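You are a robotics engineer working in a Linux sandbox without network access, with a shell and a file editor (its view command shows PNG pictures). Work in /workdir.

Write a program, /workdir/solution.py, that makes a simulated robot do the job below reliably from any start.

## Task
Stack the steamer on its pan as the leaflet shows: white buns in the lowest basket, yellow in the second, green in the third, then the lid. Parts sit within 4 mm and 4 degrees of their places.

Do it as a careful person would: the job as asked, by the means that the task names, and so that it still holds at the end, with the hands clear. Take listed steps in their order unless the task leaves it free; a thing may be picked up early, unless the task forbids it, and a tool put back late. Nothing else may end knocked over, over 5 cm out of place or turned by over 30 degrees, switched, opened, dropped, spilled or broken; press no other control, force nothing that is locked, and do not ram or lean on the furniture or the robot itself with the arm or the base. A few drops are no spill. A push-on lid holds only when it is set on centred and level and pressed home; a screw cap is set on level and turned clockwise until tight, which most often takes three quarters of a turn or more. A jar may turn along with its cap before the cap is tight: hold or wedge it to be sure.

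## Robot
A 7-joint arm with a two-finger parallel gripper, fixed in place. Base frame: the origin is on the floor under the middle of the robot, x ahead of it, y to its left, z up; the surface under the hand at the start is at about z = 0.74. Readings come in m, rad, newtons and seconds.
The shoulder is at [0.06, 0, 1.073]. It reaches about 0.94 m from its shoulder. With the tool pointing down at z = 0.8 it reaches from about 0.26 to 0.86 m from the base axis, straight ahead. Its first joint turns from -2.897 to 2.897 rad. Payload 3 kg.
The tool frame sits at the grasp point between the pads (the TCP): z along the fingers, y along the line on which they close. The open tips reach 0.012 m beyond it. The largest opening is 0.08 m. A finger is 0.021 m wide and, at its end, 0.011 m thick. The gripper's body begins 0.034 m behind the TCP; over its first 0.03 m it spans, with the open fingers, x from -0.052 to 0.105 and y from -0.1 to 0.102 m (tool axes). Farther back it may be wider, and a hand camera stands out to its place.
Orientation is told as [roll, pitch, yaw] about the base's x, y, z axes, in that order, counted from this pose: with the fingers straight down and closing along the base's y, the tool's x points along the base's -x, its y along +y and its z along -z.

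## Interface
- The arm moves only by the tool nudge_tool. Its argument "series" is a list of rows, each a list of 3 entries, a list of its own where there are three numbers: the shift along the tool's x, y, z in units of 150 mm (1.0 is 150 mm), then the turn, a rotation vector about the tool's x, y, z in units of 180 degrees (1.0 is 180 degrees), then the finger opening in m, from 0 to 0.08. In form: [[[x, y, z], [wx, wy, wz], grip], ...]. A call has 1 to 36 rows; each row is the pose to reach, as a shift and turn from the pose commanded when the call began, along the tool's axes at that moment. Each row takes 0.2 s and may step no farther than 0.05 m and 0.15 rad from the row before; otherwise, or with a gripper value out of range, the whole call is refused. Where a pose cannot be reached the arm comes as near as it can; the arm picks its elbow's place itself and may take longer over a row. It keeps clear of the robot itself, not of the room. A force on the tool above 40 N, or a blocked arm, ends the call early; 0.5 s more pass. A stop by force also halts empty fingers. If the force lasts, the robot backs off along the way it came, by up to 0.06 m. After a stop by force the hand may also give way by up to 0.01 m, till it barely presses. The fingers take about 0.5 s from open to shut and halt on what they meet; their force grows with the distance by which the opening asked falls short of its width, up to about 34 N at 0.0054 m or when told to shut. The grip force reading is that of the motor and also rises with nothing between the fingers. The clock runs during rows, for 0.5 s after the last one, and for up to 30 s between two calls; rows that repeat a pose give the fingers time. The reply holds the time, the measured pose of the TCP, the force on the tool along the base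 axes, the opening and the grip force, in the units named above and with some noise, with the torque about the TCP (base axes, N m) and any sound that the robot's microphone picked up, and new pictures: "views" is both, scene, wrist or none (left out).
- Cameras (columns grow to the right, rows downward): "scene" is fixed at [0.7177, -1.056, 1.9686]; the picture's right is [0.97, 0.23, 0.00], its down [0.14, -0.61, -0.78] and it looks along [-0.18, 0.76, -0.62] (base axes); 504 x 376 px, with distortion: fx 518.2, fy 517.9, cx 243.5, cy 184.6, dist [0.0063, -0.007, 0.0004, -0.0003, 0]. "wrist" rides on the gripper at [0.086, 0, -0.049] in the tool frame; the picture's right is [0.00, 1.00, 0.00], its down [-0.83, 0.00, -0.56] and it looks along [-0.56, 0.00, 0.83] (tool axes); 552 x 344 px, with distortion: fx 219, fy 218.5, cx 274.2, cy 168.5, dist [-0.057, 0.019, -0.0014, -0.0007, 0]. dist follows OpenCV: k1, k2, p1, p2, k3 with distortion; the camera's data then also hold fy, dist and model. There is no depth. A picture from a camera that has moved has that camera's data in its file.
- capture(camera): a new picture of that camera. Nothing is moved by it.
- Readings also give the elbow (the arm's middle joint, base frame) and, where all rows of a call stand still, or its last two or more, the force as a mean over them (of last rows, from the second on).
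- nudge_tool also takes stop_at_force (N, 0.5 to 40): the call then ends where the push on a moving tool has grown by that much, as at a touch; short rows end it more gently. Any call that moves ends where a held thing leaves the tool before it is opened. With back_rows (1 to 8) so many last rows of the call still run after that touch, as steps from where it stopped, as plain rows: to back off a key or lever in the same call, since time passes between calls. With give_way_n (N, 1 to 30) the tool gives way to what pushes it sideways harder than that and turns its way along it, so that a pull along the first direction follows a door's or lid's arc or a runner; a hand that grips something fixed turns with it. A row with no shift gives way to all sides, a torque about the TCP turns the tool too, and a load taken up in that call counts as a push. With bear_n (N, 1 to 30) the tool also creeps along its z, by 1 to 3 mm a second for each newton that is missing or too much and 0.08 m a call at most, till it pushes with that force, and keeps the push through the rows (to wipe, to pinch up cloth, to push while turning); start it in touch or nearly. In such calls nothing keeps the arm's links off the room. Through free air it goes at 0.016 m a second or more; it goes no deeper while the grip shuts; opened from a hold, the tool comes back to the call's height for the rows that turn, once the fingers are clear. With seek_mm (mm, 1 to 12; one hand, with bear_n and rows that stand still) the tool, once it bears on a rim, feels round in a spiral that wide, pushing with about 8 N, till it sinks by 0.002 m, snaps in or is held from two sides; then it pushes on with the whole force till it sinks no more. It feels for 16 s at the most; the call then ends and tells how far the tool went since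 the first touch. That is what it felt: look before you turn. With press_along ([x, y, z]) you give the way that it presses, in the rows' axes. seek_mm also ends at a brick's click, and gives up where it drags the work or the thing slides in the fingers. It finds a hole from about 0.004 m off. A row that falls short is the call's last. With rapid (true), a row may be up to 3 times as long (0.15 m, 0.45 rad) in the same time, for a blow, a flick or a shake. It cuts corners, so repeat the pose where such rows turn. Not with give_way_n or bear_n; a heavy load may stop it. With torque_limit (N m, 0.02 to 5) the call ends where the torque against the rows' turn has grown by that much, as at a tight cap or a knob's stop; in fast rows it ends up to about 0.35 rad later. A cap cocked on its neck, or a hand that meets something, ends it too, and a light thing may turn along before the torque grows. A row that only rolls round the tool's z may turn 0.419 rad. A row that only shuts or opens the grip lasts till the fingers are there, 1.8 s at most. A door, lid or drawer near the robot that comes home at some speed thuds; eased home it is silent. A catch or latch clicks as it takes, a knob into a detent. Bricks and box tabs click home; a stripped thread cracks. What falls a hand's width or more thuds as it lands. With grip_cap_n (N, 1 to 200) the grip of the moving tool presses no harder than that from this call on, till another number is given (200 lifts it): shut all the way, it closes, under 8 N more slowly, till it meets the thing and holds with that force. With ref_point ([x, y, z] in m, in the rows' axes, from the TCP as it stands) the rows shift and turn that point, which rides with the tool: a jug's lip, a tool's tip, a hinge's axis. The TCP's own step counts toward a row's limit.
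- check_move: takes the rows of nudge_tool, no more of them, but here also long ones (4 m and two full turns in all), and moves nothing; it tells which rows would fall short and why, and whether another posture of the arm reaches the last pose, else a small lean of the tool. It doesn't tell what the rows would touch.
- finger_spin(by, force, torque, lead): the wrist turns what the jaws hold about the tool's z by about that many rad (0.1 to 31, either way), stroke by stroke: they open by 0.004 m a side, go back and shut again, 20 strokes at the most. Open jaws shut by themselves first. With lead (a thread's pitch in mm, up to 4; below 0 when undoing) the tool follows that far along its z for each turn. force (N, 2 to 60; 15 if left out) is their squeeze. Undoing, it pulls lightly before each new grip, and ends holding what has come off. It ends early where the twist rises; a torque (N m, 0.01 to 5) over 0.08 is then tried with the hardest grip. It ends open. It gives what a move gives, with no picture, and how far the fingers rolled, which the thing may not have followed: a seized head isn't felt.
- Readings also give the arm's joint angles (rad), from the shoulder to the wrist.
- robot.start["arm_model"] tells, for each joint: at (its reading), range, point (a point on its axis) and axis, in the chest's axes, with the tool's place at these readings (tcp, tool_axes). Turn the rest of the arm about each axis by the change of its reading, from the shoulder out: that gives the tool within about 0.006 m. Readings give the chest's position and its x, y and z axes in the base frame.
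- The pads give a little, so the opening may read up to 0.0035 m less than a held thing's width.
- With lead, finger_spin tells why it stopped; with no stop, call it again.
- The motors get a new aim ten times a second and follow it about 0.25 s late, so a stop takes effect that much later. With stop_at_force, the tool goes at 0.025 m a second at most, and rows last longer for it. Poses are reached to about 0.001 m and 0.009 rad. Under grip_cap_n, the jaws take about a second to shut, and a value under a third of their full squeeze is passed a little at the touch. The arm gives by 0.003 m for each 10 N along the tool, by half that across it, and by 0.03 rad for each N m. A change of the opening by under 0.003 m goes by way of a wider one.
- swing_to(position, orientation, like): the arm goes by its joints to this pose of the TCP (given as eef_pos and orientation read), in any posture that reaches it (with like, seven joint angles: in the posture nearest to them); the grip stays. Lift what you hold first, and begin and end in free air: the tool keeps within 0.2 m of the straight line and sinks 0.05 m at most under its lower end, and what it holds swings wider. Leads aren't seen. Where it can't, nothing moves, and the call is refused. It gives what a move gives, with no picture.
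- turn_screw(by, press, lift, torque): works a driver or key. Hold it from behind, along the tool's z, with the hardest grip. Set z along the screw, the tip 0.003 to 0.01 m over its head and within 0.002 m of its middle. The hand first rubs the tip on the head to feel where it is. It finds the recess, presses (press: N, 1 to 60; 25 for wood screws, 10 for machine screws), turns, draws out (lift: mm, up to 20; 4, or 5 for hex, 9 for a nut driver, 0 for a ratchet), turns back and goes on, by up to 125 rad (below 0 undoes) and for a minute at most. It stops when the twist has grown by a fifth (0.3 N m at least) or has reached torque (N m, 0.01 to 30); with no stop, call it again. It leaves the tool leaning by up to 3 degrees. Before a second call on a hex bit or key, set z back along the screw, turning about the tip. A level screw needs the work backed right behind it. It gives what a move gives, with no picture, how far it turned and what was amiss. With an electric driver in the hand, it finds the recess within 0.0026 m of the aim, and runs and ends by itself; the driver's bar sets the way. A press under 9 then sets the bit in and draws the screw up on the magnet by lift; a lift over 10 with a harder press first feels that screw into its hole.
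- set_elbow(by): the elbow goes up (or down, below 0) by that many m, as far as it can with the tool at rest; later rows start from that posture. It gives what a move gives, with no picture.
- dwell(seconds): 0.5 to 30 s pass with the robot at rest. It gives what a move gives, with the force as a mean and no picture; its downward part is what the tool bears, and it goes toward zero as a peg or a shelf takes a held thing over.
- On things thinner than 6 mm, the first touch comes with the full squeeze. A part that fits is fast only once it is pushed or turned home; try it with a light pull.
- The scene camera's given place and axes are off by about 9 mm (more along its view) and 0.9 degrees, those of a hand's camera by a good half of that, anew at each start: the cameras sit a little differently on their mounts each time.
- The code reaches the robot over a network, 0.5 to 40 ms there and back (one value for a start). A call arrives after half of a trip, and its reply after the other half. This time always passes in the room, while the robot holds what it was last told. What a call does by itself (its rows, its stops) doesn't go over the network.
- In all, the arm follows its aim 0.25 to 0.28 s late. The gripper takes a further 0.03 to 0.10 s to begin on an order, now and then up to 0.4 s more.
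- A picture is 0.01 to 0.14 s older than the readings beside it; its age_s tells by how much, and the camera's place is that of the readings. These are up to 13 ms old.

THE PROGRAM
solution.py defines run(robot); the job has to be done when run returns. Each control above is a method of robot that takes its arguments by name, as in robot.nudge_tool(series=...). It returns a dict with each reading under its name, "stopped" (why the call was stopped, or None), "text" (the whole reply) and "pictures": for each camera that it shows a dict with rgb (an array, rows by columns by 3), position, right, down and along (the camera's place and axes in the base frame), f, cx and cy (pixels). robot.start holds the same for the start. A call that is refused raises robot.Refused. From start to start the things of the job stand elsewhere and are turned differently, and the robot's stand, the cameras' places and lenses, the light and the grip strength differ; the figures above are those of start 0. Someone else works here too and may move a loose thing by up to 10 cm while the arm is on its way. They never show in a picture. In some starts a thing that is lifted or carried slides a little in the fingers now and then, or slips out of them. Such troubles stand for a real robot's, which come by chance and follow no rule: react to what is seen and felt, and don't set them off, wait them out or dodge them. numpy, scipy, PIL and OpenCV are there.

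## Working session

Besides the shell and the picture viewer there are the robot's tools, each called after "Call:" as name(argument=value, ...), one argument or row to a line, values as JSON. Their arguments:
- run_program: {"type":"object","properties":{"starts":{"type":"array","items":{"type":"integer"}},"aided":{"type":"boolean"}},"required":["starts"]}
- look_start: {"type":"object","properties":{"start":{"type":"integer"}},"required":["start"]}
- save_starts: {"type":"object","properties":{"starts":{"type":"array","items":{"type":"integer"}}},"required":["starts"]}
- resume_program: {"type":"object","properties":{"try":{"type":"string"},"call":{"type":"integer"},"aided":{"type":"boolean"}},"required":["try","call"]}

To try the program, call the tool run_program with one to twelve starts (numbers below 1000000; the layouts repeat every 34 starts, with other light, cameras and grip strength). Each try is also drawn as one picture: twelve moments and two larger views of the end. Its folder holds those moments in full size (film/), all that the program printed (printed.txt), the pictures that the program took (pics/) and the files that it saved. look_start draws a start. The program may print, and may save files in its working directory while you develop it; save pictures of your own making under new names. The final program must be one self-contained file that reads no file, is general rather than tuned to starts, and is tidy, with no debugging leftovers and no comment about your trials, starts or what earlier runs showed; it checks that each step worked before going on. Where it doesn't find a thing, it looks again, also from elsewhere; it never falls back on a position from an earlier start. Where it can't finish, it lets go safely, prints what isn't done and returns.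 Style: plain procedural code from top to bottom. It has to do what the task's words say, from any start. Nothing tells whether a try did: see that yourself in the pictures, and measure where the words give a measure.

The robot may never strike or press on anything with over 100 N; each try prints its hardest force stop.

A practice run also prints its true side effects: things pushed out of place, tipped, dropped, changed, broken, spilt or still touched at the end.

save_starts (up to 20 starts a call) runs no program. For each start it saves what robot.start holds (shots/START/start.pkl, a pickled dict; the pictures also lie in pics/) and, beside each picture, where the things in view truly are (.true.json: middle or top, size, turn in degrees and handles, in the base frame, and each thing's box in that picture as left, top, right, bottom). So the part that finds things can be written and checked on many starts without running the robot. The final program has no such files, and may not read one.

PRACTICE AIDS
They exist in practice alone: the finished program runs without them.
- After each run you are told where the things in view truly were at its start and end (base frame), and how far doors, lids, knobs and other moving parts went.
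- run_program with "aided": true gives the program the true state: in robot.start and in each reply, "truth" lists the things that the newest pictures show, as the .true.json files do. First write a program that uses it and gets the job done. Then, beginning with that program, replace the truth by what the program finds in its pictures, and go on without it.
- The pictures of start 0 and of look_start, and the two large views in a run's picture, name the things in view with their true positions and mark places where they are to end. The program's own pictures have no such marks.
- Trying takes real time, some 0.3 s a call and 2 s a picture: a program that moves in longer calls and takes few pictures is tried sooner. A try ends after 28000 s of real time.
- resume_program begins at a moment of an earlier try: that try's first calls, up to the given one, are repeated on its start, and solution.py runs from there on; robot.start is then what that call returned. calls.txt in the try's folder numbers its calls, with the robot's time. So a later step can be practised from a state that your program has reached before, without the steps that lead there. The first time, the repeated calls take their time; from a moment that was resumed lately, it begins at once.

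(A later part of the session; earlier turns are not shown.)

```bash
cd /workdir && cat src/d_move.py src/e_survey.py
```

```text
# ---------------------------------------------------------------- the arm and what it could touch

def angle_about(axis, start, end):
    return np.arctan2((np.cross(start, end) * axis).sum(-1), (start * end).sum(-1))


def posture(places, axes):
    """Joint angles with the elbow up, and the span from shoulder to wrist, for arrays of tool poses."""
    upper, lower = np.hypot(UPPER_ARM, ELBOW_KINK), np.hypot(FOREARM, ELBOW_KINK)
    fingers = axes[..., 2]
    flange = places - WRIST_BACK * fingers - arm["shoulder"]
    guide = unit(flange * [1, 1, 0])
    for _ in range(6):
        aside = unit((guide * fingers).sum(-1, keepdims=True) * fingers - guide)
        wrist = flange + WRIST_ASIDE * aside
        span, outward = np.linalg.norm(wrist, axis=-1), unit(wrist * [1, 1, 0])
        at_wrist = np.arccos(np.clip((span ** 2 + lower ** 2 - upper ** 2) / (2 * span * lower), -1, 1))
        slope = np.arcsin(wrist[:, 2] / span) - at_wrist - np.arctan(ELBOW_KINK / FOREARM)
        guide = unit(outward * np.maximum(np.cos(slope), 0.25)[:, None] + UP * np.sin(slope)[:, None])
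    forearm = outward * np.cos(slope)[:, None] + UP * np.sin(slope)[:, None]
    at_shoulder = np.arccos(np.clip((span ** 2 + upper ** 2 - lower ** 2) / (2 * span * upper), -1, 1))
    forward = np.arccos(wrist[:, 2] / span) - at_shoulder - np.arctan(ELBOW_KINK / UPPER_ARM)
    hinge = np.cross(fingers, aside)
    joints = np.c_[np.arctan2(wrist[:, 1], wrist[:, 0]), forward, np.zeros(len(places)), np.pi / 2 - slope - forward,
                   angle_about(forearm, np.cross(UP, outward), hinge), angle_about(hinge, forearm, fingers),
                   wrap(angle_about(fingers, aside, axes[..., 0]) + np.pi / 4) - np.pi / 4]
    return joints, span


def from_mast(joints):
    """The gap between the forearm and the mast."""
    return (np.linalg.norm(limbs_at(joints)[2][..., :2] - MAST, axis=2) - FOREARM_BALLS[:, 3]).min(axis=1) - MAST_R


def reachable(joints, span):
    in_range = (joints > JOINTS_MIN) & (joints < JOINTS_MAX)
    return (span > SPAN_MIN) & (span < SPAN_MAX) & in_range.all(axis=1) & (from_mast(joints) > 0)


def avoid(joints):
    """Remember a posture that ended badly."""
    arm["failed"] = arm["failed"][-7:] + [joints]


def unease(joints):
    """A cost for postures near the mast, and for those like the ones that ended badly."""
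    likeness = [np.maximum(1 - np.abs(joints - failed).max(axis=1) / 0.5, 0) for failed in arm["failed"]]
    return 30 * np.maximum(0.04 - from_mast(joints), 0) + 2.5 * sum(likeness)


def limbs_at(joints):
    """The tool's places and axes, and the middles of the forearm's balls, at these joint angles."""
    upper = Rotation.from_euler("ZYZ", joints[:, :3]).as_matrix()
    bent = upper @ Rotation.from_euler("Y", joints[:, 3:4]).as_matrix()
    wrist = arm["shoulder"] + upper @ [ELBOW_KINK, 0, UPPER_ARM] + bent @ [-ELBOW_KINK, 0, FOREARM]
    forearm = bent @ Rotation.from_euler("Z", joints[:, 4:5]).as_matrix()
    hand = forearm @ Rotation.from_euler("Y", joints[:, 5:6]).as_matrix()
    return (wrist + hand @ [-WRIST_ASIDE, 0, WRIST_BACK], hand @ Rotation.from_euler("Z", joints[:, 6:]).as_matrix(),
            wrist[:, None] + FOREARM_BALLS[:, :3] @ forearm.transpose(0, 2, 1))


def finger_points(openings):
    """Points on the tips and outer faces of the fingers at each opening, in the tool's axes."""
    profile = [(0, 0.012), (0.006, 0.012), (0.0117, 0.012), (0.0117, 0.004), (0.017, -0.004)]
    profile += [(0.022, z) for z in (-0.004, -0.014, -0.024)]
    return np.array([(x, side * (opening / 2 + y), z) for opening in openings for side in (-1, 1)
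                     for y, z in profile for x in np.array([-1, 0, 1]) * (0.0095 if z > 0 else 0.0105)])


def load_balls():
    """Balls in the tool's axes that cover what the hand holds."""
    held = arm["held"]
    if held is None:
        return np.zeros((0, 4))
    if held["kind"] in COLOURS:
        points, radius = circle(0.012, 0.0125, 6), 0.0125
    else:
        points, radius = np.r_[circle(0.07, 0.01, 16), circle(0.04, 0.01, 8), circle(0.072, 0.03, 16)], 0.01
    return np.c_[held["p"] + points @ held["R"].T, np.full(len(points), radius)]


def rings_of(thing):
    """A thing as upright rings: (x, y, inner radius, outer radius, top)."""
    x, y, z = thing["p"]
    if is_toppled(thing):
        return [(*middle_of(thing)[:2], -1, BUN_R, middle_of(thing)[2] + BUN_R)]
    if thing["kind"] in COLOURS:
        return [(x, y, -1, BUN_R, z + 0.022), (x, y, -1, 0.018, z + BUN_H)]
    if thing["kind"] == "lid":
        return [(x, y, -1, LID_R, z + LID_H), (x, y, -1, KNOB_R, z + KNOB_H)]
    if thing["kind"] == "basket":
        return [(x, y, -1, 0.075, z + LINER_H), (x, y, 0.068, RIM_R, z + BASKET_SEAT),
                (x, y, 0.0765, RIM_R, z + BASKET_H)]
    if "R" not in thing:
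        return [(x, y, -1, HANDLE_R + 0.006, z + PAN_H)]
    handles = [thing["p"] + side * 0.085 * thing["R"][:, 0] for side in (-1, 1)]
    return [(x, y, -1, RIM_R, z + PAN_H)] + [(h[0], h[1], -1, 0.033, z + HANDLE_H + 0.005) for h in handles]


def without(things, *left_out):
    return [thing for thing in things if not any(thing is other for other in left_out)]


def obstacles(*left_out, levels=0):
    """Rings for all things but those left out; levels raises the stack to that many baskets."""
    things = without(world["loose"] + world["stack"] + world["laid"], *left_out)
    rings = [ring for thing in things for ring in rings_of(thing)]
    if world["pan"]:
        rings += rings_of(world["pan"])
        if levels > len(world["stack"]):
            x, y, z = world["pan"]["p"]
            rings.append((x, y, -1, RIM_R, z + PAN_H + levels * BASKET_SEAT))
    return np.array(rings).reshape(-1, 5)


def outside(a, b):
    """Distance from a corner, given the distances from its two faces."""
    return np.where((a > 0) & (b > 0), np.hypot(a, b), np.maximum(a, b))


def gap_to(points, rings, within=0.12):
    """Distance of points from the rings, the tray and the leaflet; far rings are left out."""
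    flat = points.reshape(-1, 3)
    low, high = flat.min(axis=0), flat.max(axis=0)
    off = np.linalg.norm(rings[:, :2] - np.clip(rings[:, :2], low[:2], high[:2]), axis=1)
    rings = rings[(off < rings[:, 3] + within) & (low[2] < rings[:, 4] + within)]
    radius = np.hypot(points[..., 0, None] - rings[:, 0], points[..., 1, None] - rings[:, 1])
    gap = outside(np.maximum(rings[:, 2] - radius, radius - rings[:, 3]), points[..., 2, None] - rings[:, 4])
    gap = gap.min(axis=-1, initial=within)
    if world["tray"]:
        local = (points - world["tray"]["p"]) @ world["tray"]["R"]
        beyond = np.abs(local[..., :2]).max(-1) - TRAY_HALF
        gap = np.minimum(gap, outside(np.abs(beyond + 0.004) - 0.006, local[..., 2] - TRAY_H))
        gap = np.minimum(gap, outside(beyond, local[..., 2] - TRAY_FLOOR))
    if world["leaflet"]:
        x, y, z = np.moveaxis((points - world["leaflet"]["p"]) @ world["leaflet"]["R"], -1, 0)
        in_front = outside(z * np.sin(LEAFLET_LEAN) - x * np.cos(LEAFLET_LEAN), z - LEAFLET_H)
        gap = np.minimum(gap, outside(in_front, np.abs(y) - LEAFLET_HALF) - 0.004)
    return gap


def over_table(places, axes):
    """The hand's height over the table at each pose."""
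    corners, middles = (places[:, 2:] + axes[:, 2] @ points.T for points in (HAND_CORNERS, HAND_BALLS[:, :3]))
    return np.c_[corners, middles - HAND_BALLS[:, 3]].min(axis=1) - world["table"]


def clearance(places, axes, joints, openings, rings, loaded=False):
    """The least gap round the fingers, hand and forearm at each pose."""
    balls = np.r_[HAND_BALLS, load_balls()] if loaded else HAND_BALLS
    fingers, corners, middles = (places[:, None] + points @ axes.transpose(0, 2, 1)
                                 for points in (finger_points(openings), HAND_CORNERS, balls[:, :3]))
    forearm = limbs_at(joints)[2]
    return np.c_[gap_to(fingers, rings, within=0.03),
                 gap_to(corners, rings * [1, 1, 0, 1, 1] - [0, 0, 1, 0, 0], within=0.03),
                 gap_to(middles, rings, within=0.09) - balls[:, 3],
                 np.minimum(gap_to(forearm, rings), forearm[..., 2] - world["table"]) - FOREARM_BALLS[:, 3],
                 over_table(places, axes)].min(axis=1)


def pull_in_reach(place, axes, margin=0.015):
    """The place, shifted towards or away from the shoulder until the arm reaches it with ease."""
    outward = unit((place - arm["shoulder"]) * [1, 1, 0])
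    for _ in range(3):
        span = posture(place[None], axes[None])[1][0]
        place = place + outward * (np.clip(span, SPAN_MIN + margin, SPAN_MAX - margin) - span)
    return place


# ---------------------------------------------------------------- moving

def take_reading(reply):
    arm["t"] = reply["t"]  # dev
    arm["p"] = np.array(reply["eef_pos"], float)
    arm["R"] = Rotation.from_euler("xyz", reply["orientation"]).as_matrix() @ TOOL_DOWN
    arm["width"], arm["joints"] = reply["grip_width"], np.array(reply["joint angles"], float)


def command(control, aim, **arguments):
    """Carry out a move to the aimed pose and check that nothing fell. Returns why it stopped early, or None."""
    reply = control(**arguments)
    take_reading(reply)
    held, stopped = arm["held"], reply["stopped"]
    arm["aim"] = (arm["p"], arm["R"]) if stopped or np.linalg.norm(aim[0] - arm["p"]) > 0.005 else aim
    if stopped: log("stopped", stopped[:90], arm["p"], reply["contact_force"], arguments.get("stop_at_force"))
    if not stopped and np.linalg.norm(aim[0] - arm["p"]) > 0.003: log("SHORT", arm["p"] - aim[0], reply["text"][:200])
    if held and (arm["width"] < 0.5 * held["width"] or "left the tool" in (stopped or "")):
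        arm["held"] = None
        raise Trouble(f"the {name_of(held['kind'])} slipped out")
    return stopped


def photo():
    """A hand camera picture, taken once the arm has come to rest."""
    command(arm["robot"].dwell, arm["aim"], seconds=0.5)
    picture = arm["robot"].capture(camera="wrist")["pictures"]["wrist"]
    if "gains" not in world:
        world["gains"] = white_balance(picture)
    view = make_view(picture, arm["p"], arm["width"])
    arm["R"] = view["tool"]
    return view


def name_of(kind):
    return f"{kind} bun" if kind in COLOURS else kind


def glide(place, axes, step=0.025, force=None):
    """Move a short way in a straight line; with force, stop at a touch. Returns why it stopped, or None."""
    start, start_axes = arm["aim"]
    shift, spin = (place - start) @ start_axes, Rotation.from_matrix(start_axes.T @ axes).as_rotvec()
    count = min(int(max(np.linalg.norm(shift) / step, np.linalg.norm(spin) / 0.1)) + 1, 35)
    rows = [[(share * shift / 0.15).tolist(), (share * spin / np.pi).tolist(), arm["grip"]]
            for share in np.r_[np.arange(1, count + 1) / count, 1]]
    return command(arm["robot"].nudge_tool, (place, axes), series=rows, **({"stop_at_force": force} if force else {}))


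def creep(place, axes, step, force):
    """A guarded move; a second, slow try tells a touch from a jolt. True if something is in the way."""
    return bool(glide(place, axes, step, force) and glide(place, axes, 0.001, force))


def set_grip(opening, cap=None):
    arm["grip"] = float(opening)
    rows = [[[0, 0, 0], [0, 0, 0], arm["grip"]]] * 3
    command(arm["robot"].nudge_tool, arm["aim"], series=rows, **({"grip_cap_n": cap} if cap else {}))


def raised(place, axes, height, radii):
    """The place lifted to a height, its distance from the shoulder kept within the radii and within reach."""
    radius = np.clip(apart(place, arm["shoulder"]), *radii)
    return pull_in_reach(arm["shoulder"] * [1, 1, 0] + radius * heading(azimuth_of(place)) + height * UP, axes, 0.002)


def spare_room(corners):
    """By how much a way through these postures is wider than it has to be; near its ends less will do."""
    joints = np.concatenate([np.linspace(a, b, int(np.abs(b - a).max() / 0.04) + 2) for a, b in zip(corners, corners[1:])])
    places, axes, _ = limbs_at(joints)
    gaps = clearance(places, axes, joints, [arm["width"]], obstacles(), loaded=True)
    needed = np.full(len(gaps), 0.025)
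    for end in (0, -1):
        needed = np.minimum(needed, gaps[end] - 0.002 + 0.15 * np.linalg.norm(places - places[end], axis=1))
    mast = from_mast(joints)
    return min((gaps - needed).min(), 3 * (mast.min() - min(mast[0] - 0.002, mast[-1] - 0.002, 0.005)))


def ways_to(place, axes, goal):
    """Ways to a pose as postures to pass through, the lowest first. A load stays low while there is room."""
    def postures(poses):
        joints, span = posture(*map(np.array, zip(*poses)))
        if len(poses) > 2:
            joints[1:-1, 0] = np.minimum(joints[1:-1, 0], CLEAR_OF_MAST)
        return [*joints[reachable(joints, span)], goal]

    for rest in (0.18, 0.24, 0.3):
        if arm["held"] and place[2] > arm["p"][2] + 0.03 and apart(place, arm["p"]) > rest + 0.04:
            (p,), (R,), _ = limbs_at(goal + (arm["joints"] - goal)[None] * rest / apart(place, arm["p"]))
            yield postures([(np.r_[p[:2], height], R) for height in (arm["p"][2] + 0.012, place[2] + 0.005)])
    yield [goal]
    lowest = max(arm["p"][2], place[2])
    for height in np.arange(lowest, max(lowest + 0.01, world["table"] + 0.46), 0.04):
        for radii in ((0, 1), (0.42, 0.68), (0.5, 0.55)):
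            yield postures([(raised(p, R, height, limits), R) for p, R, limits in (
                (arm["p"], arm["R"], (0, 1)), (arm["p"], arm["R"], radii), (place, axes, radii), (place, axes, (0, 1)))])


def plan_path(place, axes):
    """The first way to a pose that is clear, or else the widest."""
    best = (-np.inf, None)
    for i, corners in enumerate(ways_to(place, axes, posture(place[None], axes[None])[0][0])):
        best = max(best, (spare_room([arm["joints"]] + corners), corners), key=lambda option: option[0])
        if best[0] >= 0:
            break
    if arm["held"] and apart(place, arm["p"]) > 0.05: log("way", i, best[0], apart(place, arm["p"]), limbs_at(np.array(corners))[0].round(3).tolist())
    if best[0] < -0.015:
        raise Trouble("there is no clear way")
    return best[1]


def swing(place, axes, joints):
    orientation = Rotation.from_matrix(axes @ TOOL_DOWN).as_euler("xyz")
    try:
        stopped = command(arm["robot"].swing_to, (place, axes), position=place.tolist(),
                          orientation=orientation.tolist(), like=joints.tolist())
    except arm["robot"].Refused as refusal:
        log("REFUSED", refusal, joints)
        stopped = "refused"
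    if stopped:
        avoid(joints)
        raise Trouble("the arm was held up")


def travel(place, axes):
    """Go to a pose in free air and arrive with the elbow up."""
    corners = plan_path(place, axes)
    stops, last = [], arm["joints"]
    for corner in corners:
        if np.abs(corner - last).max() > 0.03:
            stops += list(np.linspace(last, corner, int(np.abs(corner - last)[:6].max()) + 2)[1:])
            last = corner
    for joints in stops[:-1]:
        places, poses, _ = limbs_at(joints[None])
        swing(places[0], poses[0], joints)
    swing(place, axes, corners[-1])


def roll_needed(joints):
    """How far the wrist has to roll from where it is."""
    return np.abs(joints[:, 6] - arm["joints"][6])


def look_at(point, distance, leans, roll=None):
    """Picture of a point from the easiest free direction. The view is 25 degrees off the tool's axis."""
    axes = np.array([tool_axes(yaw, lean) for lean in leans for yaw in np.radians(np.arange(0, 360, 10))])
    sight = axes @ unit(CAMERA_ALONG + [0.19, 0, 0])
    eyes = point - distance * sight
    places = eyes - axes @ CAMERA_AT
    joints, span = posture(places, axes)
    clear = clearance(places, axes, joints, [OPEN], obstacles(), loaded=True) > 0.02
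    cost = np.repeat(np.arange(len(leans)), 36) * 1.5 + 15 * np.maximum(0.3 - span, 0) + unease(joints)
    cost += roll_needed(joints) if roll is None else np.abs(joints[:, 6] + roll)
    cost += np.where(reachable(joints, span) & clear, 0, np.inf)
    if world["stack"] and apart(point, world["pan"]["p"]) > RIM_R:
        line = point - sight[:, None] * np.linspace(0.03, distance, 8)[:, None]
        top = world["stack"][-1]["p"]
        cost += 10 * (gap_to(line, np.array([[*top[:2], -1, RIM_R, top[2] + BASKET_H]])).min(axis=1) < 0)
    if not np.isfinite(cost.min()):
        raise Trouble("there is no place to look from")
    travel(places[cost.argmin()], axes[cost.argmin()])
    return photo()


# ---------------------------------------------------------------- the survey

def view_from(azimuth, radius):
    """A picture from high above, with the stack masked."""
    axes = tool_axes(azimuth, 0.33)
    place = arm["shoulder"] * [1, 1, 0] + radius * heading(azimuth) + (world["table"] + 0.43) * UP
    travel(pull_in_reach(place, axes), axes)
    view = photo()
    if world["stack"]:
        outline = np.r_[world["pan"]["p"] + circle(RIM_R, 0), world["stack"][-1]["p"] + circle(RIM_R + 0.003, BASKET_H)]
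        cv2.fillConvexPoly(view["free"], cv2.convexHull(np.round(project(view, outline)).astype(np.int32)), 0)
    return view


def sweep(offset):
    """Pictures of the whole work place, which lies round the pan."""
    if world["pan"] is None:
        first = azimuth_of(arm["p"])
        for azimuth in np.clip(first + offset + np.radians([0, -40, 40, -80, 80, -120, 120]), -2.2, 2.2):
            pans = [place for kind, place, score in spot_things(view_from(azimuth, 0.49), world["table"])
                    if kind == "pan" and score > 0.58]
            if pans:
                world["pan"] = {"kind": "pan", "p": pans[0]}
                break
        else:
            raise Trouble("the pan is not in sight")
    middle = azimuth_of(world["pan"]["p"]) + offset
    return [view_from(middle + np.radians(angle), radius) for angle, radius in
            ((-36, 0.49), (0, 0.49), (36, 0.49), (45, 0.66), (15, 0.66), (-15, 0.66), (-45, 0.66))]


def gather(views, within):
    """Sightings that agree from view to view, the surest first."""
    sightings = [(score, kind, place, unit(camera(view)[0] - place)[2] ** 8)
                 for view in views for kind, place, score in spot_things(view, world["table"])]
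    groups = []
    for score, kind, place, weight in sorted(sightings, key=lambda sighting: -sighting[0] * sighting[3]):
        reach = within if kind in COLOURS else 2 * within
        group = next((g for g in groups if g["kind"] == kind and apart(g["p"], place) < reach), None)
        if group is None:
            groups.append({"kind": kind, "p": place, "R": np.eye(3), "weight": weight, "scores": [score]})
        else:
            group["weight"] += weight
            group["p"] = group["p"] + (place - group["p"]) * weight / group["weight"]
            group["scores"].append(score)
    for group in groups:
        group["score"] = sum(sorted(group["scores"])[-3:]) / 3
        group["doubts"] = sum(kind == group["kind"] and apart(place, group["p"]) < 0.02 for kind, place in world["missed"])
    return sorted(groups, key=lambda group: -group["score"] * 0.6 ** group["doubts"])


def support_at(place):
    """Height of what a bun at this place would rest on."""
    for thing in world["loose"] + world["stack"][-1:]:
        if thing["kind"] in ("basket", "lid") and apart(thing["p"], place) < 0.065:
            return thing["p"][2] + (LINER_H if thing["kind"] == "basket" else LID_H)
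    tray = world["tray"]
    on_tray = tray and np.abs((place - tray["p"]) @ tray["R"]).max() < TRAY_HALF
    return world["table"] + (TRAY_FLOOR if on_tray else 0)


def still_needed(kind):
    return (1 if kind == "lid" else 3) - sum(thing["kind"] == kind for thing in world["stack"] + world["laid"])


def list_things(views, within=0.014):
    """Fill in the pan, tray, leaflet and the parts that are not yet stacked."""
    groups = gather(views, within)
    if not world["stack"]:
        pans = [group for group in groups if group["kind"] == "pan" and group["score"] > 0.3]
        world["pan"] = {"kind": "pan", "p": pans[0]["p"]} if pans else None
        if not pans:
            raise Trouble("the pan is not in sight")
    world["tray"] = find_tray(views) or world["tray"]
    world["leaflet"] = find_leaflet(views) or world["leaflet"]
    measured = [thing for thing in world["loose"] if thing.get("measured")]
    world["loose"] = [thing for thing in world["loose"] if in_stack(thing)]
    for kind in KINDS:
        fitting = [group for group in groups if group["kind"] == kind and is_plausible(group)]
        world["loose"] += fitting[:max(still_needed(kind) - sum(thing["kind"] == kind for thing in world["loose"]), 0)]
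    for thing in world["loose"]:
        if thing["kind"] in COLOURS and not in_stack(thing):
            thing["p"][2] = support_at(thing["p"])
        for before in measured:
            if before["kind"] == thing["kind"] and apart(before["p"], thing["p"]) < 0.008:
                thing.update(before)
    if world["mount"].any() and not world["area"]:
        world["area"] = [thing["p"][:2] for thing in world["loose"] if thing["score"] > 0.45]
    log_world(groups)


def is_plausible(thing):
    """Whether a sighting lies within reach and isn't a patch of something else."""
    place, leaflet = thing["p"], world["leaflet"]
    if apart(place, arm["shoulder"]) > 0.98 or apart(place, world["pan"]["p"]) < RIM_R + 0.015 or thing["score"] < 0.15:
        return False
    if leaflet:
        behind, along, _ = (place - leaflet["p"]) @ leaflet["R"]
        if behind > -0.005 and abs(along) < LEAFLET_HALF + 0.3 * behind:
            return False
    if thing["kind"] in COLOURS and thing["score"] > 0.8:
        return True
    return all(apart(place, other["p"]) > (0.035 if other["kind"] in COLOURS else RIM_R) for other in world["loose"])


def guesses_round(place, axes=np.eye(3)):
    """Poses to start a search from, the likeliest first."""
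    return [(place + shift, axes) for shift in np.r_[np.zeros((1, 3)), circle(0.022, 0, 6)]]


def calibrate():
    """Measure how the camera sits on the hand, and the table's height, from views of one liner."""
    basket = min(loose("basket"), key=lambda thing: abs(apart(thing["p"], arm["shoulder"]) - 0.52)
                 + max(0.45 - apart(thing["p"], MAST), 0))
    place, axes, looks = basket["p"], basket["R"], []
    for roll, lean, distance, aside in ((0, 0.4, 0.22, 0.12), (0, 0.4, 0.22, -0.12), (-1.3, 0.65, 0.17, 0),
                                        (0, -0.1, 0.17, 0), (1.3, 0.1, 0.2, 0), (2.6, 0.4, 0.16, 0)):
        aim = place + LINER_H * UP + aside * heading(azimuth_of(place) + np.pi / 2)
        view = look_at(aim, distance, (lean, 0.3, 0.0), roll)
        pose = measure_basket(view, guesses_round(place, axes))
        if pose:
            looks.append((view, *pair_holes(view, find_holes(view, *pose), *pose, 0.001)))
            place, axes = np.r_[pose[0][:2], world["table"]], turn_z(yaw_of(pose[1]))

    def errors(x):
        misses = [project(view, x[6:9] + holes @ turn_z(x[9]).T, x[:6]) - seen for view, holes, seen in looks]
        return np.r_[np.concatenate(misses).ravel(), 30 * x[:6]]

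    if len(looks) < 5:
        world["missed"].append(("basket", basket["p"]))
        raise Trouble("the basket is not where it was")
    fit = least_squares(errors, np.r_[np.zeros(6), place, yaw_of(axes)], loss="soft_l1", f_scale=0.3, x_scale=0.01)
    log("calibration", len(looks), fit.x, fit.fun.std())
    if fit.fun.std() > 0.25:
        raise Trouble("the views of the basket disagree")
    world["mount"], world["table"] = fit.x[:6], float(fit.x[8])


def loose(kind):
    things = [thing for thing in world["loose"] if thing["kind"] == kind]
    if not things:
        raise Trouble(f"no {name_of(kind)} is in sight")
    return things


def survey(offset):
    views = sweep(offset)
    if not world["mount"].any():
        list_things(views, within=0.022)
        calibrate()
    list_things(views)
```

```bash
cd /workdir && cat src/b_see.py
```

```text
# ---------------------------------------------------------------- pictures

def white_balance(picture):
    """Gains that take out the colour cast of a picture from above, in which the least warm parts are grey."""
    rgb = blur(picture["rgb"].astype(np.float32), 2)
    red, green, blue = rgb[(rgb.max(axis=2) < 245) & (rgb.mean(axis=2) > 30)].T + 1
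    return np.float32([np.percentile(green / red, 75), 1, np.percentile(green / blue, 25)])


def make_view(picture, tcp, opening):
    """A hand camera picture as log brightness and colour ratios, with the fingers masked."""
    raw = picture["rgb"].astype(np.float32)
    rgb = raw * world["gains"]
    glare = np.clip((raw.max(axis=2) - 243) / 12, 0, 1)
    logs = np.log(rgb + glare[..., None] * (raw - rgb) + 6)
    left, _, right = np.linalg.svd(np.array([picture[k] for k in ("right", "down", "along")]).T)
    axes = left @ right
    tool = axes @ np.array([[0, 1, 0], [-CAMERA_ALONG[2], 0, CAMERA_ALONG[0]], CAMERA_ALONG])
    view = {
        "tool": tool,
        "rgb": rgb,
        "given": (tcp + tool @ CAMERA_AT, axes),
        "lens": np.array([[picture["f"], 0, picture["cx"]], [0, picture["fy"], picture["cy"]], [0, 0, 1]]),
        "dist": np.array(picture["dist"], float),
        "light": np.log(rgb.mean(axis=2) + 6),
        "red": logs[..., 0] - logs[..., 1],
        "yellow": logs[..., 1] - logs[..., 2],
    }
    free = np.zeros(rgb.shape[:2], np.uint8)
    free[2:-2, 2:-2] = 1
    for side in (-1, 1):
        corners = [(x, side * (opening / 2 + y), z) for x in (-0.014, 0.014)
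                   for y, z in ((-0.003, 0.015), (0.014, 0.015), (-0.003, -0.05), (0.034, -0.05))]
        pixels = project(view, tcp + np.array(corners) @ tool.T)
        cv2.fillConvexPoly(free, cv2.convexHull(np.round(pixels).astype(np.int32)), 0)
    view["free"] = free.astype(np.float32)
    return view


def camera(view, mount=None):
    """Place and axes of the camera, corrected by the measured error of its mount."""
    mount = world["mount"] if mount is None else mount
    place, axes = view["given"]
    return place + axes @ mount[:3], axes @ turn(mount[3:])


def project(view, points, mount=None):
    place, axes = camera(view, mount)
    local = (points - place) @ axes
    depth = np.maximum(local[..., 2], 1e-3)
    x, y = np.clip(local[..., 0] / depth, -4, 4), np.clip(local[..., 1] / depth, -4, 4)
    k1, k2, p1, p2, k3 = view["dist"]
    r2 = x * x + y * y
    scale = 1 + np.minimum(r2, 3) * (k1 + np.minimum(r2, 3) * (k2 + np.minimum(r2, 3) * k3))
    bent = np.stack([x * scale + 2 * p1 * x * y + p2 * (r2 + 2 * x * x),
                     y * scale + p1 * (r2 + 2 * y * y) + 2 * p2 * x * y], -1)
    return bent * np.diag(view["lens"])[:2] + view["lens"][:2, 2]


def sample(image, pixels):
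    flat = pixels.reshape(-1, 2)
    values = ndimage.map_coordinates(image, [flat[:, 1], flat[:, 0]], order=1)
    return values.reshape(pixels.shape[:-1])


def plane_grid(middle, half, step, axes=np.eye(3)):
    """Points of a square patch of a plane; rows run along its y, columns along its x."""
    ticks = np.arange(-round(half / step), round(half / step) + 1) * step
    return middle + ticks[None, :, None] * axes[:, 0] + ticks[:, None, None] * axes[:, 1]


def patch(middle, half, axes=np.eye(3)):
    """Places to try, a millimetre apart."""
    return plane_grid(middle, half, 0.001, axes).reshape(-1, 3)


def flatten(view, grid, *channels):
    """The picture's channels as they would lie on the grid's plane."""
    pixels = project(view, grid).astype(np.float32)
    return [cv2.remap(view[name], pixels, None, cv2.INTER_LINEAR, borderMode=cv2.BORDER_REPLICATE)
            for name in channels]


def blur(image, sigma):
    return cv2.GaussianBlur(image, (0, 0), sigma)


def ring_mean(image, inner, outer, step, weight=None):
    """Mean over a ring round each cell, optionally weighted by a function of the angle."""
    ticks = np.arange(-int(outer / step) - 1, int(outer / step) + 2) * step
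    x, y = np.meshgrid(ticks, ticks)
    ring = ((np.hypot(x, y) >= inner) & (np.hypot(x, y) <= outer)).astype(np.float32)
    kernel = ring / ring.sum() * (weight(np.arctan2(y, x)) if weight else 1)
    return cv2.filter2D(image, -1, kernel.astype(np.float32))


def peaks(score, least, size):
    cells = np.argwhere((score == ndimage.maximum_filter(score, size)) & (score > least))
    return sorted(map(tuple, cells), key=lambda cell: -score[cell])


def tan_share(red, yellow):
    """How much a colour is that of bamboo, from 0 to 1."""
    return np.clip((yellow - 0.16) / 0.14, 0, 1) * np.clip((1.05 - yellow) / 0.15, 0, 1) * (red > -0.03)


def bun_colour(view, middle):
    """The kind of bun that has the colour seen round this point, if any. Glare pales it, so the deepest tints count."""
    pixels = project(view, middle + np.r_[circle(0.011, 0, 16), circle(0.016, 0, 16)])
    red, yellow = sample(view["red"], pixels), sample(view["yellow"], pixels)
    if np.median(yellow) < 0.28:
        return "white" if abs(np.median(red)) < 0.16 else None
    if np.percentile(red, 25) < -0.05:
        return "green" if np.median(yellow) > 0.35 else None
    return "yellow" if np.percentile(yellow - red, 85) > 0.57 and 0.03 < np.percentile(red, 85) < 0.5 else None


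# ---------------------------------------------------------------- finding things from above

def spot_things(view, level):
    """Rough places of the pan, baskets, lid and buns that stand at this level: (kind, place, score)."""
    step = 0.0025
    eye = camera(view)[0]
    half = min(0.6, 1.25 * (eye[2] - level))
    found = []

    def layer(height):
        grid = plane_grid(np.array([eye[0], eye[1], level + height]), half, step)
        return (grid, *flatten(view, grid, "light", "red", "yellow", "free"))

    def note(kind, point, score):
        if apart(point, eye) < half and apart(point, (0, 0)) > 0.25:
            found.append((kind, np.array([point[0], point[1], level]), float(score)))

    grid, light, red, yellow, free = layer(BASKET_H)
    tan = tan_share(red, yellow) * free
    score = ring_mean(tan, 0.071, 0.080, step) - 0.7 * ring_mean(tan + 0.5 - 0.5 * free, 0.085, 0.092, step)
    hollow = 1 - ring_mean(tan, 0, 0.066, step)
    for cell in peaks(score * (hollow > 0.25), 0.45, 31):
        note("basket", grid[cell], score[cell])

    grid, light, red, yellow, free = layer(LID_H)
    tan = tan_share(red, yellow) * free
    filled = ring_mean(tan, 0, 0.072, step)
    score = filled - ring_mean(tan + 0.5 - 0.5 * free, 0.079, 0.088, step)
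    for cell in peaks(score * (filled > 0.85), 0.45, 31):
        note("lid", grid[cell], score[cell])

    grid, light, red, yellow, free = layer(PAN_H)
    gy, gx = np.gradient(blur(light, 0.7))
    power = gx * gx + gy * gy + 0.03 ** 2
    grey = free * (blur(yellow, 1) < 0.25)
    score = (ring_mean(grey * (gx * gx - gy * gy) / power, 0.072, 0.083, step, lambda a: np.cos(2 * a))
             + ring_mean(grey * 2 * gx * gy / power, 0.072, 0.083, step, lambda a: np.sin(2 * a)))
    for cell in peaks(score * (ring_mean(grey, 0.06, 0.08, step) > 0.8), 0.3, 31):
        note("pan", grid[cell], score[cell])

    grid, light, red, yellow, free = layer(BUN_H / 2)
    whole = ring_mean(free, 0, BUN_R, step) > 0.95
    for channel, scale, kinds in ((yellow, 0.5, COLOURS[1:]), (light, 0.4, COLOURS[:1])):
        soft = blur(channel, 1)
        around = np.sort([np.roll(soft, (round(-y / step), round(-x / step)), (0, 1))
                          for x, y, _ in circle(0.034, 0, 12)], axis=0)
        inside = ring_mean(channel, 0, 0.019, step)
        rise = np.minimum(inside - around[-3], 2 * (inside - around[-2]) + 0.1) / scale
        for cell in peaks(np.where(whole & (rise > 0.3), ring_mean(channel, 0, BUN_R, step), -9), -8, 13):
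            colour = bun_colour(view, grid[cell])
            if colour in kinds:
                note(colour, grid[cell], min(rise[cell], 1))
    return found


def mosaic(views, height, step):
    """Brightness on a level plane round the pan, blended from all views; NaN where unseen."""
    grid = plane_grid(world["pan"]["p"] + height * UP, 0.7, step)
    total, weights = 0, 0
    for view in views:
        view["inside"] = cv2.distanceTransform(view["free"].astype(np.uint8), cv2.DIST_L2, 3)
        light, inside = flatten(view, grid, "light", "inside")
        steepness = -unit(grid - camera(view)[0])[..., 2]
        weight = np.minimum(inside, 40) * steepness ** 8
        total, weights = total + weight * (light - np.median(view["light"])), weights + weight
    return grid, np.where(weights > 0.05, total / np.maximum(weights, 1e-6), np.nan).astype(np.float32)


def match_outline(views, edges, yaws, step):
    """Best (score, place, yaw) of a shape given by edges: (height, brighter point, darker point)."""
    margin = int(0.3 / step)
    layers = {height: mosaic(views, height, step) for height in {edge[0] for edge in edges}}
    grid = layers[edges[0][0]][0]
    padded = {height: np.pad(light, margin, constant_values=np.nan) for height, (_, light) in layers.items()}

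    def shifted(height, point, yaw):
        column, row = margin + np.round(turn_z(yaw)[:2, :2] @ point / step).astype(int)
        return padded[height][row:row + len(grid), column:column + len(grid)]

    best = (-1, None, None)
    for yaw in yaws:
        score = np.zeros(grid.shape[:2], np.float32)
        for height, bright, dark in edges:
            contrast = shifted(height, bright, yaw) - shifted(height, dark, yaw)
            score += cv2.patchNaNs(np.clip(contrast, -0.3, 0.3), 0.05)
        score = blur(score, 0.8) / (0.3 * len(edges))
        cell = np.unravel_index(score.argmax(), score.shape)
        if score[cell] > best[0]:
            best = (float(score[cell]), np.array([*grid[cell][:2], world["table"]]), float(yaw))
    return best


def find_tray(views):
    """The tray, by its dark square rim."""
    edges = [(TRAY_H, turn_z(side)[:2, :2] @ [TRAY_HALF + 0.005, along], turn_z(side)[:2, :2] @ [TRAY_HALF - 0.003, along])
             for side in np.arange(4) * np.pi / 2 for along in np.linspace(-0.095, 0.095, 7)]
    score, place, yaw = match_outline(views, edges, np.radians(np.arange(0, 90, 2)), 0.0025)
    return {"p": place, "R": turn_z(yaw), "score": score} if score > 0.6 else None


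def find_leaflet(views):
    """The middle of the leaflet's lower edge; the leaflet leans back along its x."""
    edges = [(0, np.array([0.008, along]), np.array([-0.008, along])) for along in np.linspace(-0.195, 0.195, 10)]
    for height, side in itertools.product((0, 0.025, 0.05, 0.075, 0.1), (-1, 1)):
        back = max(height * np.tan(LEAFLET_LEAN), 0.01)
        edges.append((height, np.array([back, side * (LEAFLET_HALF - 0.006)]),
                      np.array([back, side * (LEAFLET_HALF + 0.012)])))
    yaws = azimuth_of(world["pan"]["p"]) + np.radians(np.arange(-60, 61, 2))
    score, place, yaw = match_outline(views, edges, yaws, 0.005)
    return {"p": place, "R": turn_z(yaw), "score": score} if score > 0.6 else None
```

```bash
cd /workdir && cat src/c_measure.py
```

```text
# ---------------------------------------------------------------- measuring from close by

def moved_by(place, axes, change):
    """A pose after a shift and a turn (six numbers, base axes)."""
    return place + change[:3], turn(change[3:]) @ axes


def find_holes(view, place, axes):
    """Pixels of the dark holes in a liner that lies about at this basket pose."""
    step = 0.0005
    grid = plane_grid(place + LINER_H * axes[:, 2], 0.085, step, axes)
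    light, yellow, free = flatten(view, grid, "light", "yellow", "free")
    paper = blur(light - 0.5 * yellow, 2.8)
    dark = blur(paper, 6.5) - paper
    holes = []
    for row, column in peaks(dark * ndimage.minimum_filter(free, 17), 0.03, 13):
        around = np.array([column, row]) + circle(0.006 / step, 0, 16)[:, :2]
        if around.min() < 0 or around.max() > len(grid) - 1:
            continue
        ring = sample(paper, around)
        if ring.min() - paper[row, column] < max(0.06, 0.8 * np.ptp(ring)) or sample(yellow, around).mean() > 0.4:
            continue
        point = grid[row, column].copy()
        for axis, (a, b, c) in enumerate((dark[row, column - 1:column + 2], dark[row - 1:row + 2, column])):
            point += axes[:, axis] * step * (a - c) / (2 * (a - 2 * b + c))
        holes.append(point)
    return project(view, np.array(holes).reshape(-1, 3))


def on_liner(view, pixels, place, axes):
    """Where the pixels' rays meet the liner, in the basket's own x and y."""
    eye, camera_axes = camera(view)
    flat = cv2.undistortPointsIter(pixels.reshape(-1, 1, 2), view["lens"], view["dist"], None, None, (3, 20, 1e-8))
    rays = np.c_[flat.reshape(-1, 2), np.ones(len(pixels))] @ camera_axes.T @ axes
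    start = (eye - place) @ axes
    return (start + rays * (LINER_H - start[2]) / rays[:, 2:])[:, :2]


def pair_holes(view, pixels, place, axes, within):
    """The liner's holes that were seen, and their pixels."""
    gaps = np.linalg.norm(on_liner(view, pixels, place, axes)[:, None] - LINER_HOLES[:, :2], axis=2)
    close = gaps.min(axis=1) < within
    return LINER_HOLES[gaps.argmin(axis=1)[close]], pixels[close]


def fit_liner(view, pixels, place, axes):
    """Refine a basket's pose on the holes seen: (holes that fit, place, axes)."""
    for within in (0.005, 0.003, 0.0015):
        holes, seen = pair_holes(view, pixels, place, axes, within)
        if len(holes) < 7:
            return 0, place, axes

        def errors(change):
            p, R = moved_by(place, axes, change)
            return np.r_[(project(view, p + holes @ R.T) - seen).ravel(), change[3:]]

        change = least_squares(errors, np.zeros(6), loss="soft_l1", f_scale=0.5, x_scale=0.01, max_nfev=25).x
        place, axes = moved_by(place, axes, change)
    return len(pair_holes(view, pixels, place, axes, 0.0006)[0]), place, axes


def measure_basket(view, guesses, least=14):
    """A basket's full pose from its liner, starting from the nearest of some guessed poses."""
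    shifts = np.array(list(itertools.product(np.arange(-4, 5) * 0.003, repeat=2)))
    best = (0, None, None)
    for place, axes in guesses:
        pixels = find_holes(view, place, axes)
        if len(pixels) < least:
            continue
        points = on_liner(view, pixels, place, axes)[None] - shifts[:, None]
        tries = []
        for yaw in np.radians(np.arange(-30, 30, 5)):
            gaps = np.linalg.norm(points[:, :, None] - (LINER_HOLES @ turn_z(yaw).T)[:, :2], axis=3).min(axis=2)
            score = np.exp(-0.5 * (gaps / 0.0025) ** 2).sum(axis=1)
            tries += [(score[i], yaw, i) for i in np.argsort(-score)[:2]]
        for _, yaw, i in sorted(tries, reverse=True)[:4]:
            fit = fit_liner(view, pixels, place + axes[:, :2] @ shifts[i], axes @ turn_z(yaw))
            best = max(best, fit, key=lambda result: result[0])
        if best[0] >= max(least, 0.8 * len(pixels)):
            break
    if best[0] < least:
        return None
    pixels = find_holes(view, *best[1:])
    count, place, axes = fit_liner(view, pixels, *best[1:])
    log("liner", sys._getframe(1).f_code.co_name, count, len(pixels))
    return (place, axes) if count >= max(least, 0.55 * len(pixels)) else None


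def read_stitches(view, place, axes):
    """The liner repeats every 60 degrees; pick the turn that puts the collar's triple stitches on the axes."""
    eye = camera(view)[0]
    across = STITCH_PITCH / 2 * np.arange(-3, 4) + np.radians(np.arange(-1.5, 1.6, 0.5))[:, None]
    darkness = np.zeros(3)
    for sixth, quarter in itertools.product(range(3), range(4)):
        angle = sixth * np.pi / 3 + quarter * np.pi / 2
        collar = RIM_R * heading(angle + across)[:, :, None] + np.linspace(0.039, 0.047, 7)[:, None] * UP
        points = place + collar @ axes.T
        pixels = project(view, points)
        if unit(eye - points[3, 3, 3]) @ axes @ heading(angle) > 0.2 and sample(view["free"], pixels).min() > 0.5:
            light = sample(view["light"], pixels).mean(axis=2)
            lines = (light[:, :-1:2] + light[:, 2::2]) / 2 - light[:, 1::2]
            darkness[sixth] = max(darkness[sixth], lines.min(axis=1).max())
    return axes @ turn_z(darkness.argmax() * np.pi / 3) if darkness.max() > 0.06 else None


def edges_in(view, tint, signed=True):
    """The picture's edges: how fast a tint fades along the columns and rows, and whether the sign counts."""
    bright = ndimage.maximum_filter(view["rgb"].mean(axis=2), 9) + 6
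    rows, columns = np.gradient(blur(view["rgb"] @ np.float32(TINTS[tint]), 0.7))
    free = ndimage.minimum_filter(view["free"], 3)
    return -columns * free / bright, -rows * free / bright, signed


def edge_strength(edges, pixels, normals):
    strength = sample(edges[0], pixels) * normals[..., 0] + sample(edges[1], pixels) * normals[..., 1]
    return strength if edges[2] else np.abs(strength)


def outline(view, shapes, place, axes):
    """The points of some shapes that lie on their outlines in the picture, and the normals there."""
    normals = circle(1, 0)[:, :2]
    points = [shape[(project(view, place + shape @ axes.T) @ normals.T).argmax(axis=0)] for shape in shapes]
    return np.concatenate(points), np.tile(normals, (len(shapes), 1))


def outline_score(view, edges, shapes, places, axes):
    """How well the outlines lie on edges at each of the places, up to 1."""
    points, normals = outline(view, shapes, places.mean(axis=0), axes)
    pixels = project(view, places[:, None] + points @ axes.T)
    return np.tanh(edge_strength(edges, pixels, normals) / 0.04).mean(axis=1)


def fit_outline(view, edges, shapes, place, axes, freedoms=np.eye(6)[:2]):
    """Refine a pose on the edges nearby: (place, axes, share of the outline that fits).

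    Each freedom is a shift and a turn, six numbers.
    """
    share = 0.0
    for half in (10, 7):
        offsets = np.arange(-half, half + 1) / 4
        points, normals = outline(view, shapes, place, axes)
        pixels = project(view, place + points @ axes.T)
        beside = np.array([-1.5, 0, 1.5])[:, None, None, None] * (normals[:, None, ::-1] * [1, -1])
        across = pixels[:, None] + offsets[:, None] * normals[:, None]
        strength = edge_strength(edges, across + beside, normals[:, None]).mean(axis=0)
        top = strength.argmax(axis=1)
        free = sample(view["free"], across).min(axis=1) > 0.99
        clear = free & (top > 0) & (top < 2 * half) & (strength.max(axis=1) > 0.008)
        if clear.sum() < 12:
            return place, axes, 0.0
        aim = ((pixels * normals).sum(axis=1) + offsets[top])[clear]

        def errors(amounts):
            p, R = moved_by(place, axes, amounts @ freedoms)
            misses = (project(view, p + points[clear] @ R.T) * normals[clear]).sum(axis=1) - aim
            return np.r_[misses, amounts @ freedoms * [100, 100, 100, 5, 5, 5]]

        fit = least_squares(errors, np.zeros(len(freedoms)), loss="cauchy", f_scale=0.8, x_scale=0.01, max_nfev=25)
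        place, axes = moved_by(place, axes, fit.x @ freedoms)
        share = np.sum(np.abs(fit.fun[:-6]) < 1.2) / free.sum()
    return place, axes, share


def find_outline(view, edges, shapes, place, axes, reach, freedoms=np.eye(6)[:2]):
    """Search along the first two freedoms, then fit along all."""
    places = patch(place, reach, freedoms[:2, :3].T)
    return fit_outline(view, edges, shapes, places[outline_score(view, edges, shapes, places, axes).argmax()], axes, freedoms)


def pleat_score(view, places):
    """How clearly the pleats of an upright bun show at each of the places, up to about 0.6."""
    radii = np.arange(0.007, 0.0211, 0.002)
    heights = np.interp(radii, *BUN_PROFILE[:3:-1].T)
    points = np.array([circle(r, h, 4 * PLEATS) @ turn_z(PLEAT_TWIST * r).T for r, h in zip(radii, heights)])
    facing = (unit(points - BUN_WAIST * UP) * unit(camera(view)[0] - places.mean(axis=0) - points)).sum(axis=-1) > 0.25
    pixels = project(view, places[:, None, None] + points)
    light = sample(view["light"], pixels)
    ripple = np.tanh((light - (np.roll(light, 2, -1) + np.roll(light, -2, -1)) / 2) / 0.04)
    ripple *= facing * (sample(view["free"], pixels) > 0.5)
    in_step = np.abs((ripple * 1j ** np.arange(4 * PLEATS)).sum(axis=(1, 2)))
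    return in_step / np.sqrt(facing.sum() * ((ripple ** 2).sum(axis=(1, 2)) + 0.02 * facing.sum()))


def bun_surface():
    return np.concatenate([circle(radius, height) for radius, height in BUN_PROFILE])


def middle_of(bun):
    return bun["p"] + BUN_WAIST * bun["R"][:, 2]


def is_toppled(thing):
    return thing["kind"] in COLOURS and tilt_of(thing["R"]) > 0.5


def resting(spots, axes):
    """The places of a bun with these axes that rests with its middle over the spots."""
    return spots - ((bun_surface() - BUN_WAIST * UP) @ axes[2]).min() * UP - BUN_WAIST * axes[:, 2]


def on_paper(spots):
    return spots[0, 2] > world["table"] + 2 * TRAY_FLOOR


def fit_bun(view, colour, spots, turns):
    """The bun that fits best over one of the spots, at one of the turns: (bun, share of its outline that fits)."""
    faint = colour == "white" and (on_paper(spots) or tilt_of(turns[-1]) > 0)
    edges, shapes, tries = edges_in(view, colour, signed=not faint), [bun_surface()], []
    for axes in turns:
        places = resting(spots, axes)
        score = outline_score(view, edges, shapes, places, axes)
        if faint and tilt_of(axes) == 0:
            score += pleat_score(view, places)
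        tries.append((score.max(), places[score.argmax()], axes))
    fits = [fit_outline(view, edges, shapes, place, axes) for _, place, axes in sorted(tries, key=lambda t: -t[0])[:6]]
    place, axes, share = max(fits, key=lambda fit: fit[2])
    bun = {"kind": colour, "p": place, "R": axes}
    return bun, share if bun_colour(view, middle_of(bun)) == colour else 0.0


def measure_bun(view, colour, spots, likely=np.eye(3)):
    """A bun that lies over one of the spots, upright or toppled, or None."""
    bun, share = fit_bun(view, colour, spots, [likely])
    pleats = pleat_score(view, patch(bun["p"], 0.002)).max() if not is_toppled(bun) else 0
    view_log.append((round(float(share), 2), round(float(pleats), 2)))
    if share > 0.85 or (share > 0.3 and pleats > 0.27):
        return bun
    found = bun if share > 0.6 else None
    for tilts, least in ((BUN_RESTS, 0.58), (BUN_LEANS, 0.65)):
        turns = [axes for tilt in tilts for axes in all_turns(24 if tilt < 3 else 1, turn([0, tilt, 0]))]
        other, other_share = fit_bun(view, colour, spots, [np.eye(3)] + turns)
        view_log[-1] += (round(float(other_share), 2), round(np.degrees(tilt_of(other["R"]))), round(np.degrees(np.arctan2(other["R"][1, 2], other["R"][0, 2]))))
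        if other_share > max(share + 0.1, least + 0.14 * on_paper(spots)):
            found, share = other, other_share
        if found and share > 0.75:
            break
    return found


def buns_in(view, basket, colour):
    """The buns that lie in a basket. No hole of the liner shows where one lies."""
    holes = pair_holes(view, find_holes(view, basket["p"], basket["R"]), basket["p"], basket["R"], 0.0015)[1]
    spots = patch(basket["p"] + LINER_H * UP, 0.05)
    middles = project(view, spots + BUN_H / 2 * UP)
    size = 0.015 * view["lens"][0, 0] / np.linalg.norm(spots - camera(view)[0], axis=1)
    covered = np.linalg.norm(middles[:, None] - holes, axis=2).min(axis=1, initial=np.inf) > size
    spots = spots[covered & (np.linalg.norm((spots - basket["p"])[:, :2], axis=1) < 0.05)]
    buns = []
    while len(buns) < 3 and len(spots) and (bun := measure_bun(view, colour, spots)):
        buns.append(bun)
        spots = spots[np.linalg.norm((spots - middle_of(bun))[:, :2], axis=1) > 0.04]
    return buns


def measure_pan(view, place, reach):
    """The pan's place from its rim, or None."""
    rims = [circle(RIM_R, PAN_H, 144), circle(0.0775, PAN_H, 144)]
    place, _, share = find_outline(view, edges_in(view, "white", signed=False), rims, place, np.eye(3), reach)
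    log("pan", place, share)
    return place if share > 0.4 else None


def read_handles(view, place):
    """The pan's axes, with x along its handles and away from the robot."""
    bar = np.array([[HANDLE_R, y, HANDLE_H] for y in np.linspace(-0.016, 0.016, 7)])
    legs = np.array([[x, side * 0.025, HANDLE_H] for x in (0.092, 0.094, 0.096) for side in (-1, 1)])
    points = np.r_[bar, legs]
    across = np.r_[np.tile([0.007, 0, 0], (len(bar), 1)), np.tile([0, 0.007, 0], (len(legs), 1))]
    yaws = np.radians(np.arange(0, 360, 0.5))
    turns = Rotation.from_rotvec(yaws[:, None] * UP).as_matrix().transpose(0, 2, 1)
    light = [sample(view["light"], project(view, place + (points + k * across) @ turns)) for k in (-1, 0, 1)]
    darkness = np.clip(np.minimum(light[0], light[2]) - light[1], -0.3, 1).mean(axis=1)
    darkness = ndimage.gaussian_filter1d(darkness[:360] + darkness[360:], 2, mode="wrap")
    yaw = yaws[darkness.argmax()]
    log("handles", np.degrees(yaw), darkness.max())
    return turn_z(yaw if heading(yaw) @ place > 0 else yaw + np.pi) if darkness.max() > 0.15 else None


def measure_lid(view, place, axes, reach, freedoms=np.eye(6)[:2]):
    """The lid's pose from its outline, turned as its weave runs, or None."""
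    shape = [np.r_[circle(LID_R, 0), circle(LID_R, LID_H)]]
    place, axes, share = find_outline(view, edges_in(view, "yellow"), shape, place, axes, reach, freedoms)
    log("lid", place, np.degrees(tilt_of(axes)), share)
    return (place, read_weave(view, place, axes)) if share > 0.45 else None


def read_weave(view, place, axes):
    """The lid's axes, turned by up to 45 degrees so that they run along its weave."""
    step = 0.0005
    grid = plane_grid(place + LID_H * axes[:, 2], 0.065, step, axes)
    light, free = flatten(view, grid, "light", "free")
    local = (grid - place) @ axes
    radius = np.hypot(local[..., 0], local[..., 1])
    woven = (radius > 0.028) & (radius < 0.062) & (ndimage.minimum_filter(free, 9) > 0.5)
    detail = np.clip(blur(light, 1) - blur(light, 5), -0.08, 0.08)[woven]

    def stripes(angle):
        bins = np.round(local[woven] @ heading(angle) / (2 * step)).astype(int) + 80
        return np.sum(np.bincount(bins, detail) ** 2 / (np.bincount(bins) + 20))

    yaws = np.radians(np.arange(-44.75, 45, 0.5))
    return axes @ turn_z(max(yaws, key=lambda yaw: stripes(yaw) + stripes(yaw + np.pi / 2)))
```

```bash
cd /workdir && grep -n -B6 -A6 "no clear way" runs/047_start209/log.txt | cut -c1-210 | head -60; for r in runs/04[3-7]*; do echo -n "$(basename $r): "; grep TROUBLE $r/log.txt | grep -v "test drop" | sed 's/.*TROUBLE //' | sort | uniq -c | tr -s ' ' | tr '\n' ';' | cut -c1-200; echo; done
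```

```text
240-[983] #601 liner follow_top 37 37
241-[988] #604 liner follow_top 37 37
242-[1011] #625 pan [0.4453 0.191  0.7397] ('tray', (array([0.6803, 0.096 ]), 46, 0.95)) ('leaflet', (array([0.7303, 0.376 ]), 46, 0.9))
243-[1011] #625 loose lid(0.607,0.344)1.00 green(0.648,0.031)1.00 green(0.452,0.322)1.00 green(0.813,-0.029)1.00
244-[1011] #625 others white(0.905,0.598)0.33
245-[1011] #625 grip green 13.5532 [0.0034 0.0092 0.0188] 70.0 22.9183 0.066
246:[1011] #625 TROUBLE there is no clear way
247-[1046] #631 liner follow_top 34 34
248-[1069] #652 pan [0.4453 0.191  0.7397] ('tray', (array([0.6803, 0.096 ]), 46, 0.95)) ('leaflet', (array([0.7303, 0.376 ]), 46, 0.91))
249-[1069] #652 loose lid(0.606,0.343)1.00 green(0.452,0.323)1.00 green(0.648,0.031)1.00 green(0.812,-0.030)1.00
250-[1069] #652 others
251-[1069] #652 grip green 13.5366 [0.0034 0.0092 0.0188] 70.0 22.9183 0.066
252:[1069] #652 TROUBLE there is no clear way
253-[1100] #658 liner follow_top 35 35
254-[1124] #679 pan [0.4453 0.191  0.7397] ('tray', (array([0.6803, 0.096 ]), 46, 0.93)) ('leaflet', (array([0.7303, 0.381 ]), 46, 0.92))
255-[1124] #679 loose lid(0.605,0.343)1.00 green(0.451,0.325)1.00 green(0.648,0.031)1.00 green(0.811,-0.029)1.00
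256-[1124] #679 others white(0.111,1.011)0.30
257-[1124] #679 grip green 13.4086 [-0.0005  0.0006  0.0202] -50.0 45.8366 0.066
258-[1159] #685 seen green [0.448  0.3316 0.7703] moved [-0.0026  0.0062  0.0305] [(0.67, 0.13, 1.0, 152, -75)]
043_start197: 
043_start198:  12 the fingers have no room round the green bun; 1 the green bun is not where it was; 1 the green bun slipped out; 1 the yellow bun slipped out;

043_start199: 
043_start200:  1 the white bun is not where it was;

043_start201:  1 the basket is not where it was;

043_start202: 
043_start203: 
043_start204: 
043_start205: 
043_start225:  1 the basket is not where it was;

044_start140:  1 the basket is not where it was;

044_start152:  1 the fingers missed the white bun; 2 the white bun does not go down; 7 the white bun is not where it was; 1 the white bun slipped out;

044_start153:  2 the green bun slipped out;

044_start198: 
044_start31:  14 the yellow bun is not where it was;

044_start36:  1 the basket slipped out;

044_start46:  1 the green bun slipped out;

044_start77:  1 the fingers met something on the way to the basket;

045_start200:  9 the green bun is not where it was;

045_start203:  8 the green bun is not where it was;

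045_start205:  2 the arm was held up; 1 the basket is not where it was; 7 the white bun is not where it was;

046_start152:  1 the green bun is not where it was; 12 the green bun may have rolled; 1 the green bun slipped out;

046_start197:  1 the arm was held up; 1 the green bun may have rolled;

046_start203:  1 the yellow bun may have rolled; 3 the yellow bun slipped out; 10 there is no free spot for the yellow bun;

046_start205:  14 the white bun may have rolled;

047_start206:  1 the basket is not where it was; 1 the green bun may have rolled;

047_start207:  1 the green bun may have rolled; 2 the white bun may have rolled;

047_start208:  1 the fingers met something on the way to the white bun; 1 the green bun may have rolled; 1 the white bun may have rolled;

047_start209:  2 the green bun may have rolled; 1 the lid slipped out; 1 the white bun may have rolled; 2 there is no clear way;

047_start210:  1 the basket slipped out; 1 the white bun may have rolled; 1 the yellow bun is not where it was; 2 the yellow bun may have rolled;

047_start211:  1 the green bun may have rolled; 1 the yellow bun may have rolled;

047_start212:  7 the fingers have no room round the yellow bun; 1 the fingers missed the white bun; 3 the white bun may have rolled; 4 the yellow bun may have rolled;

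047_start213:  1 the yellow bun slipped out;
```

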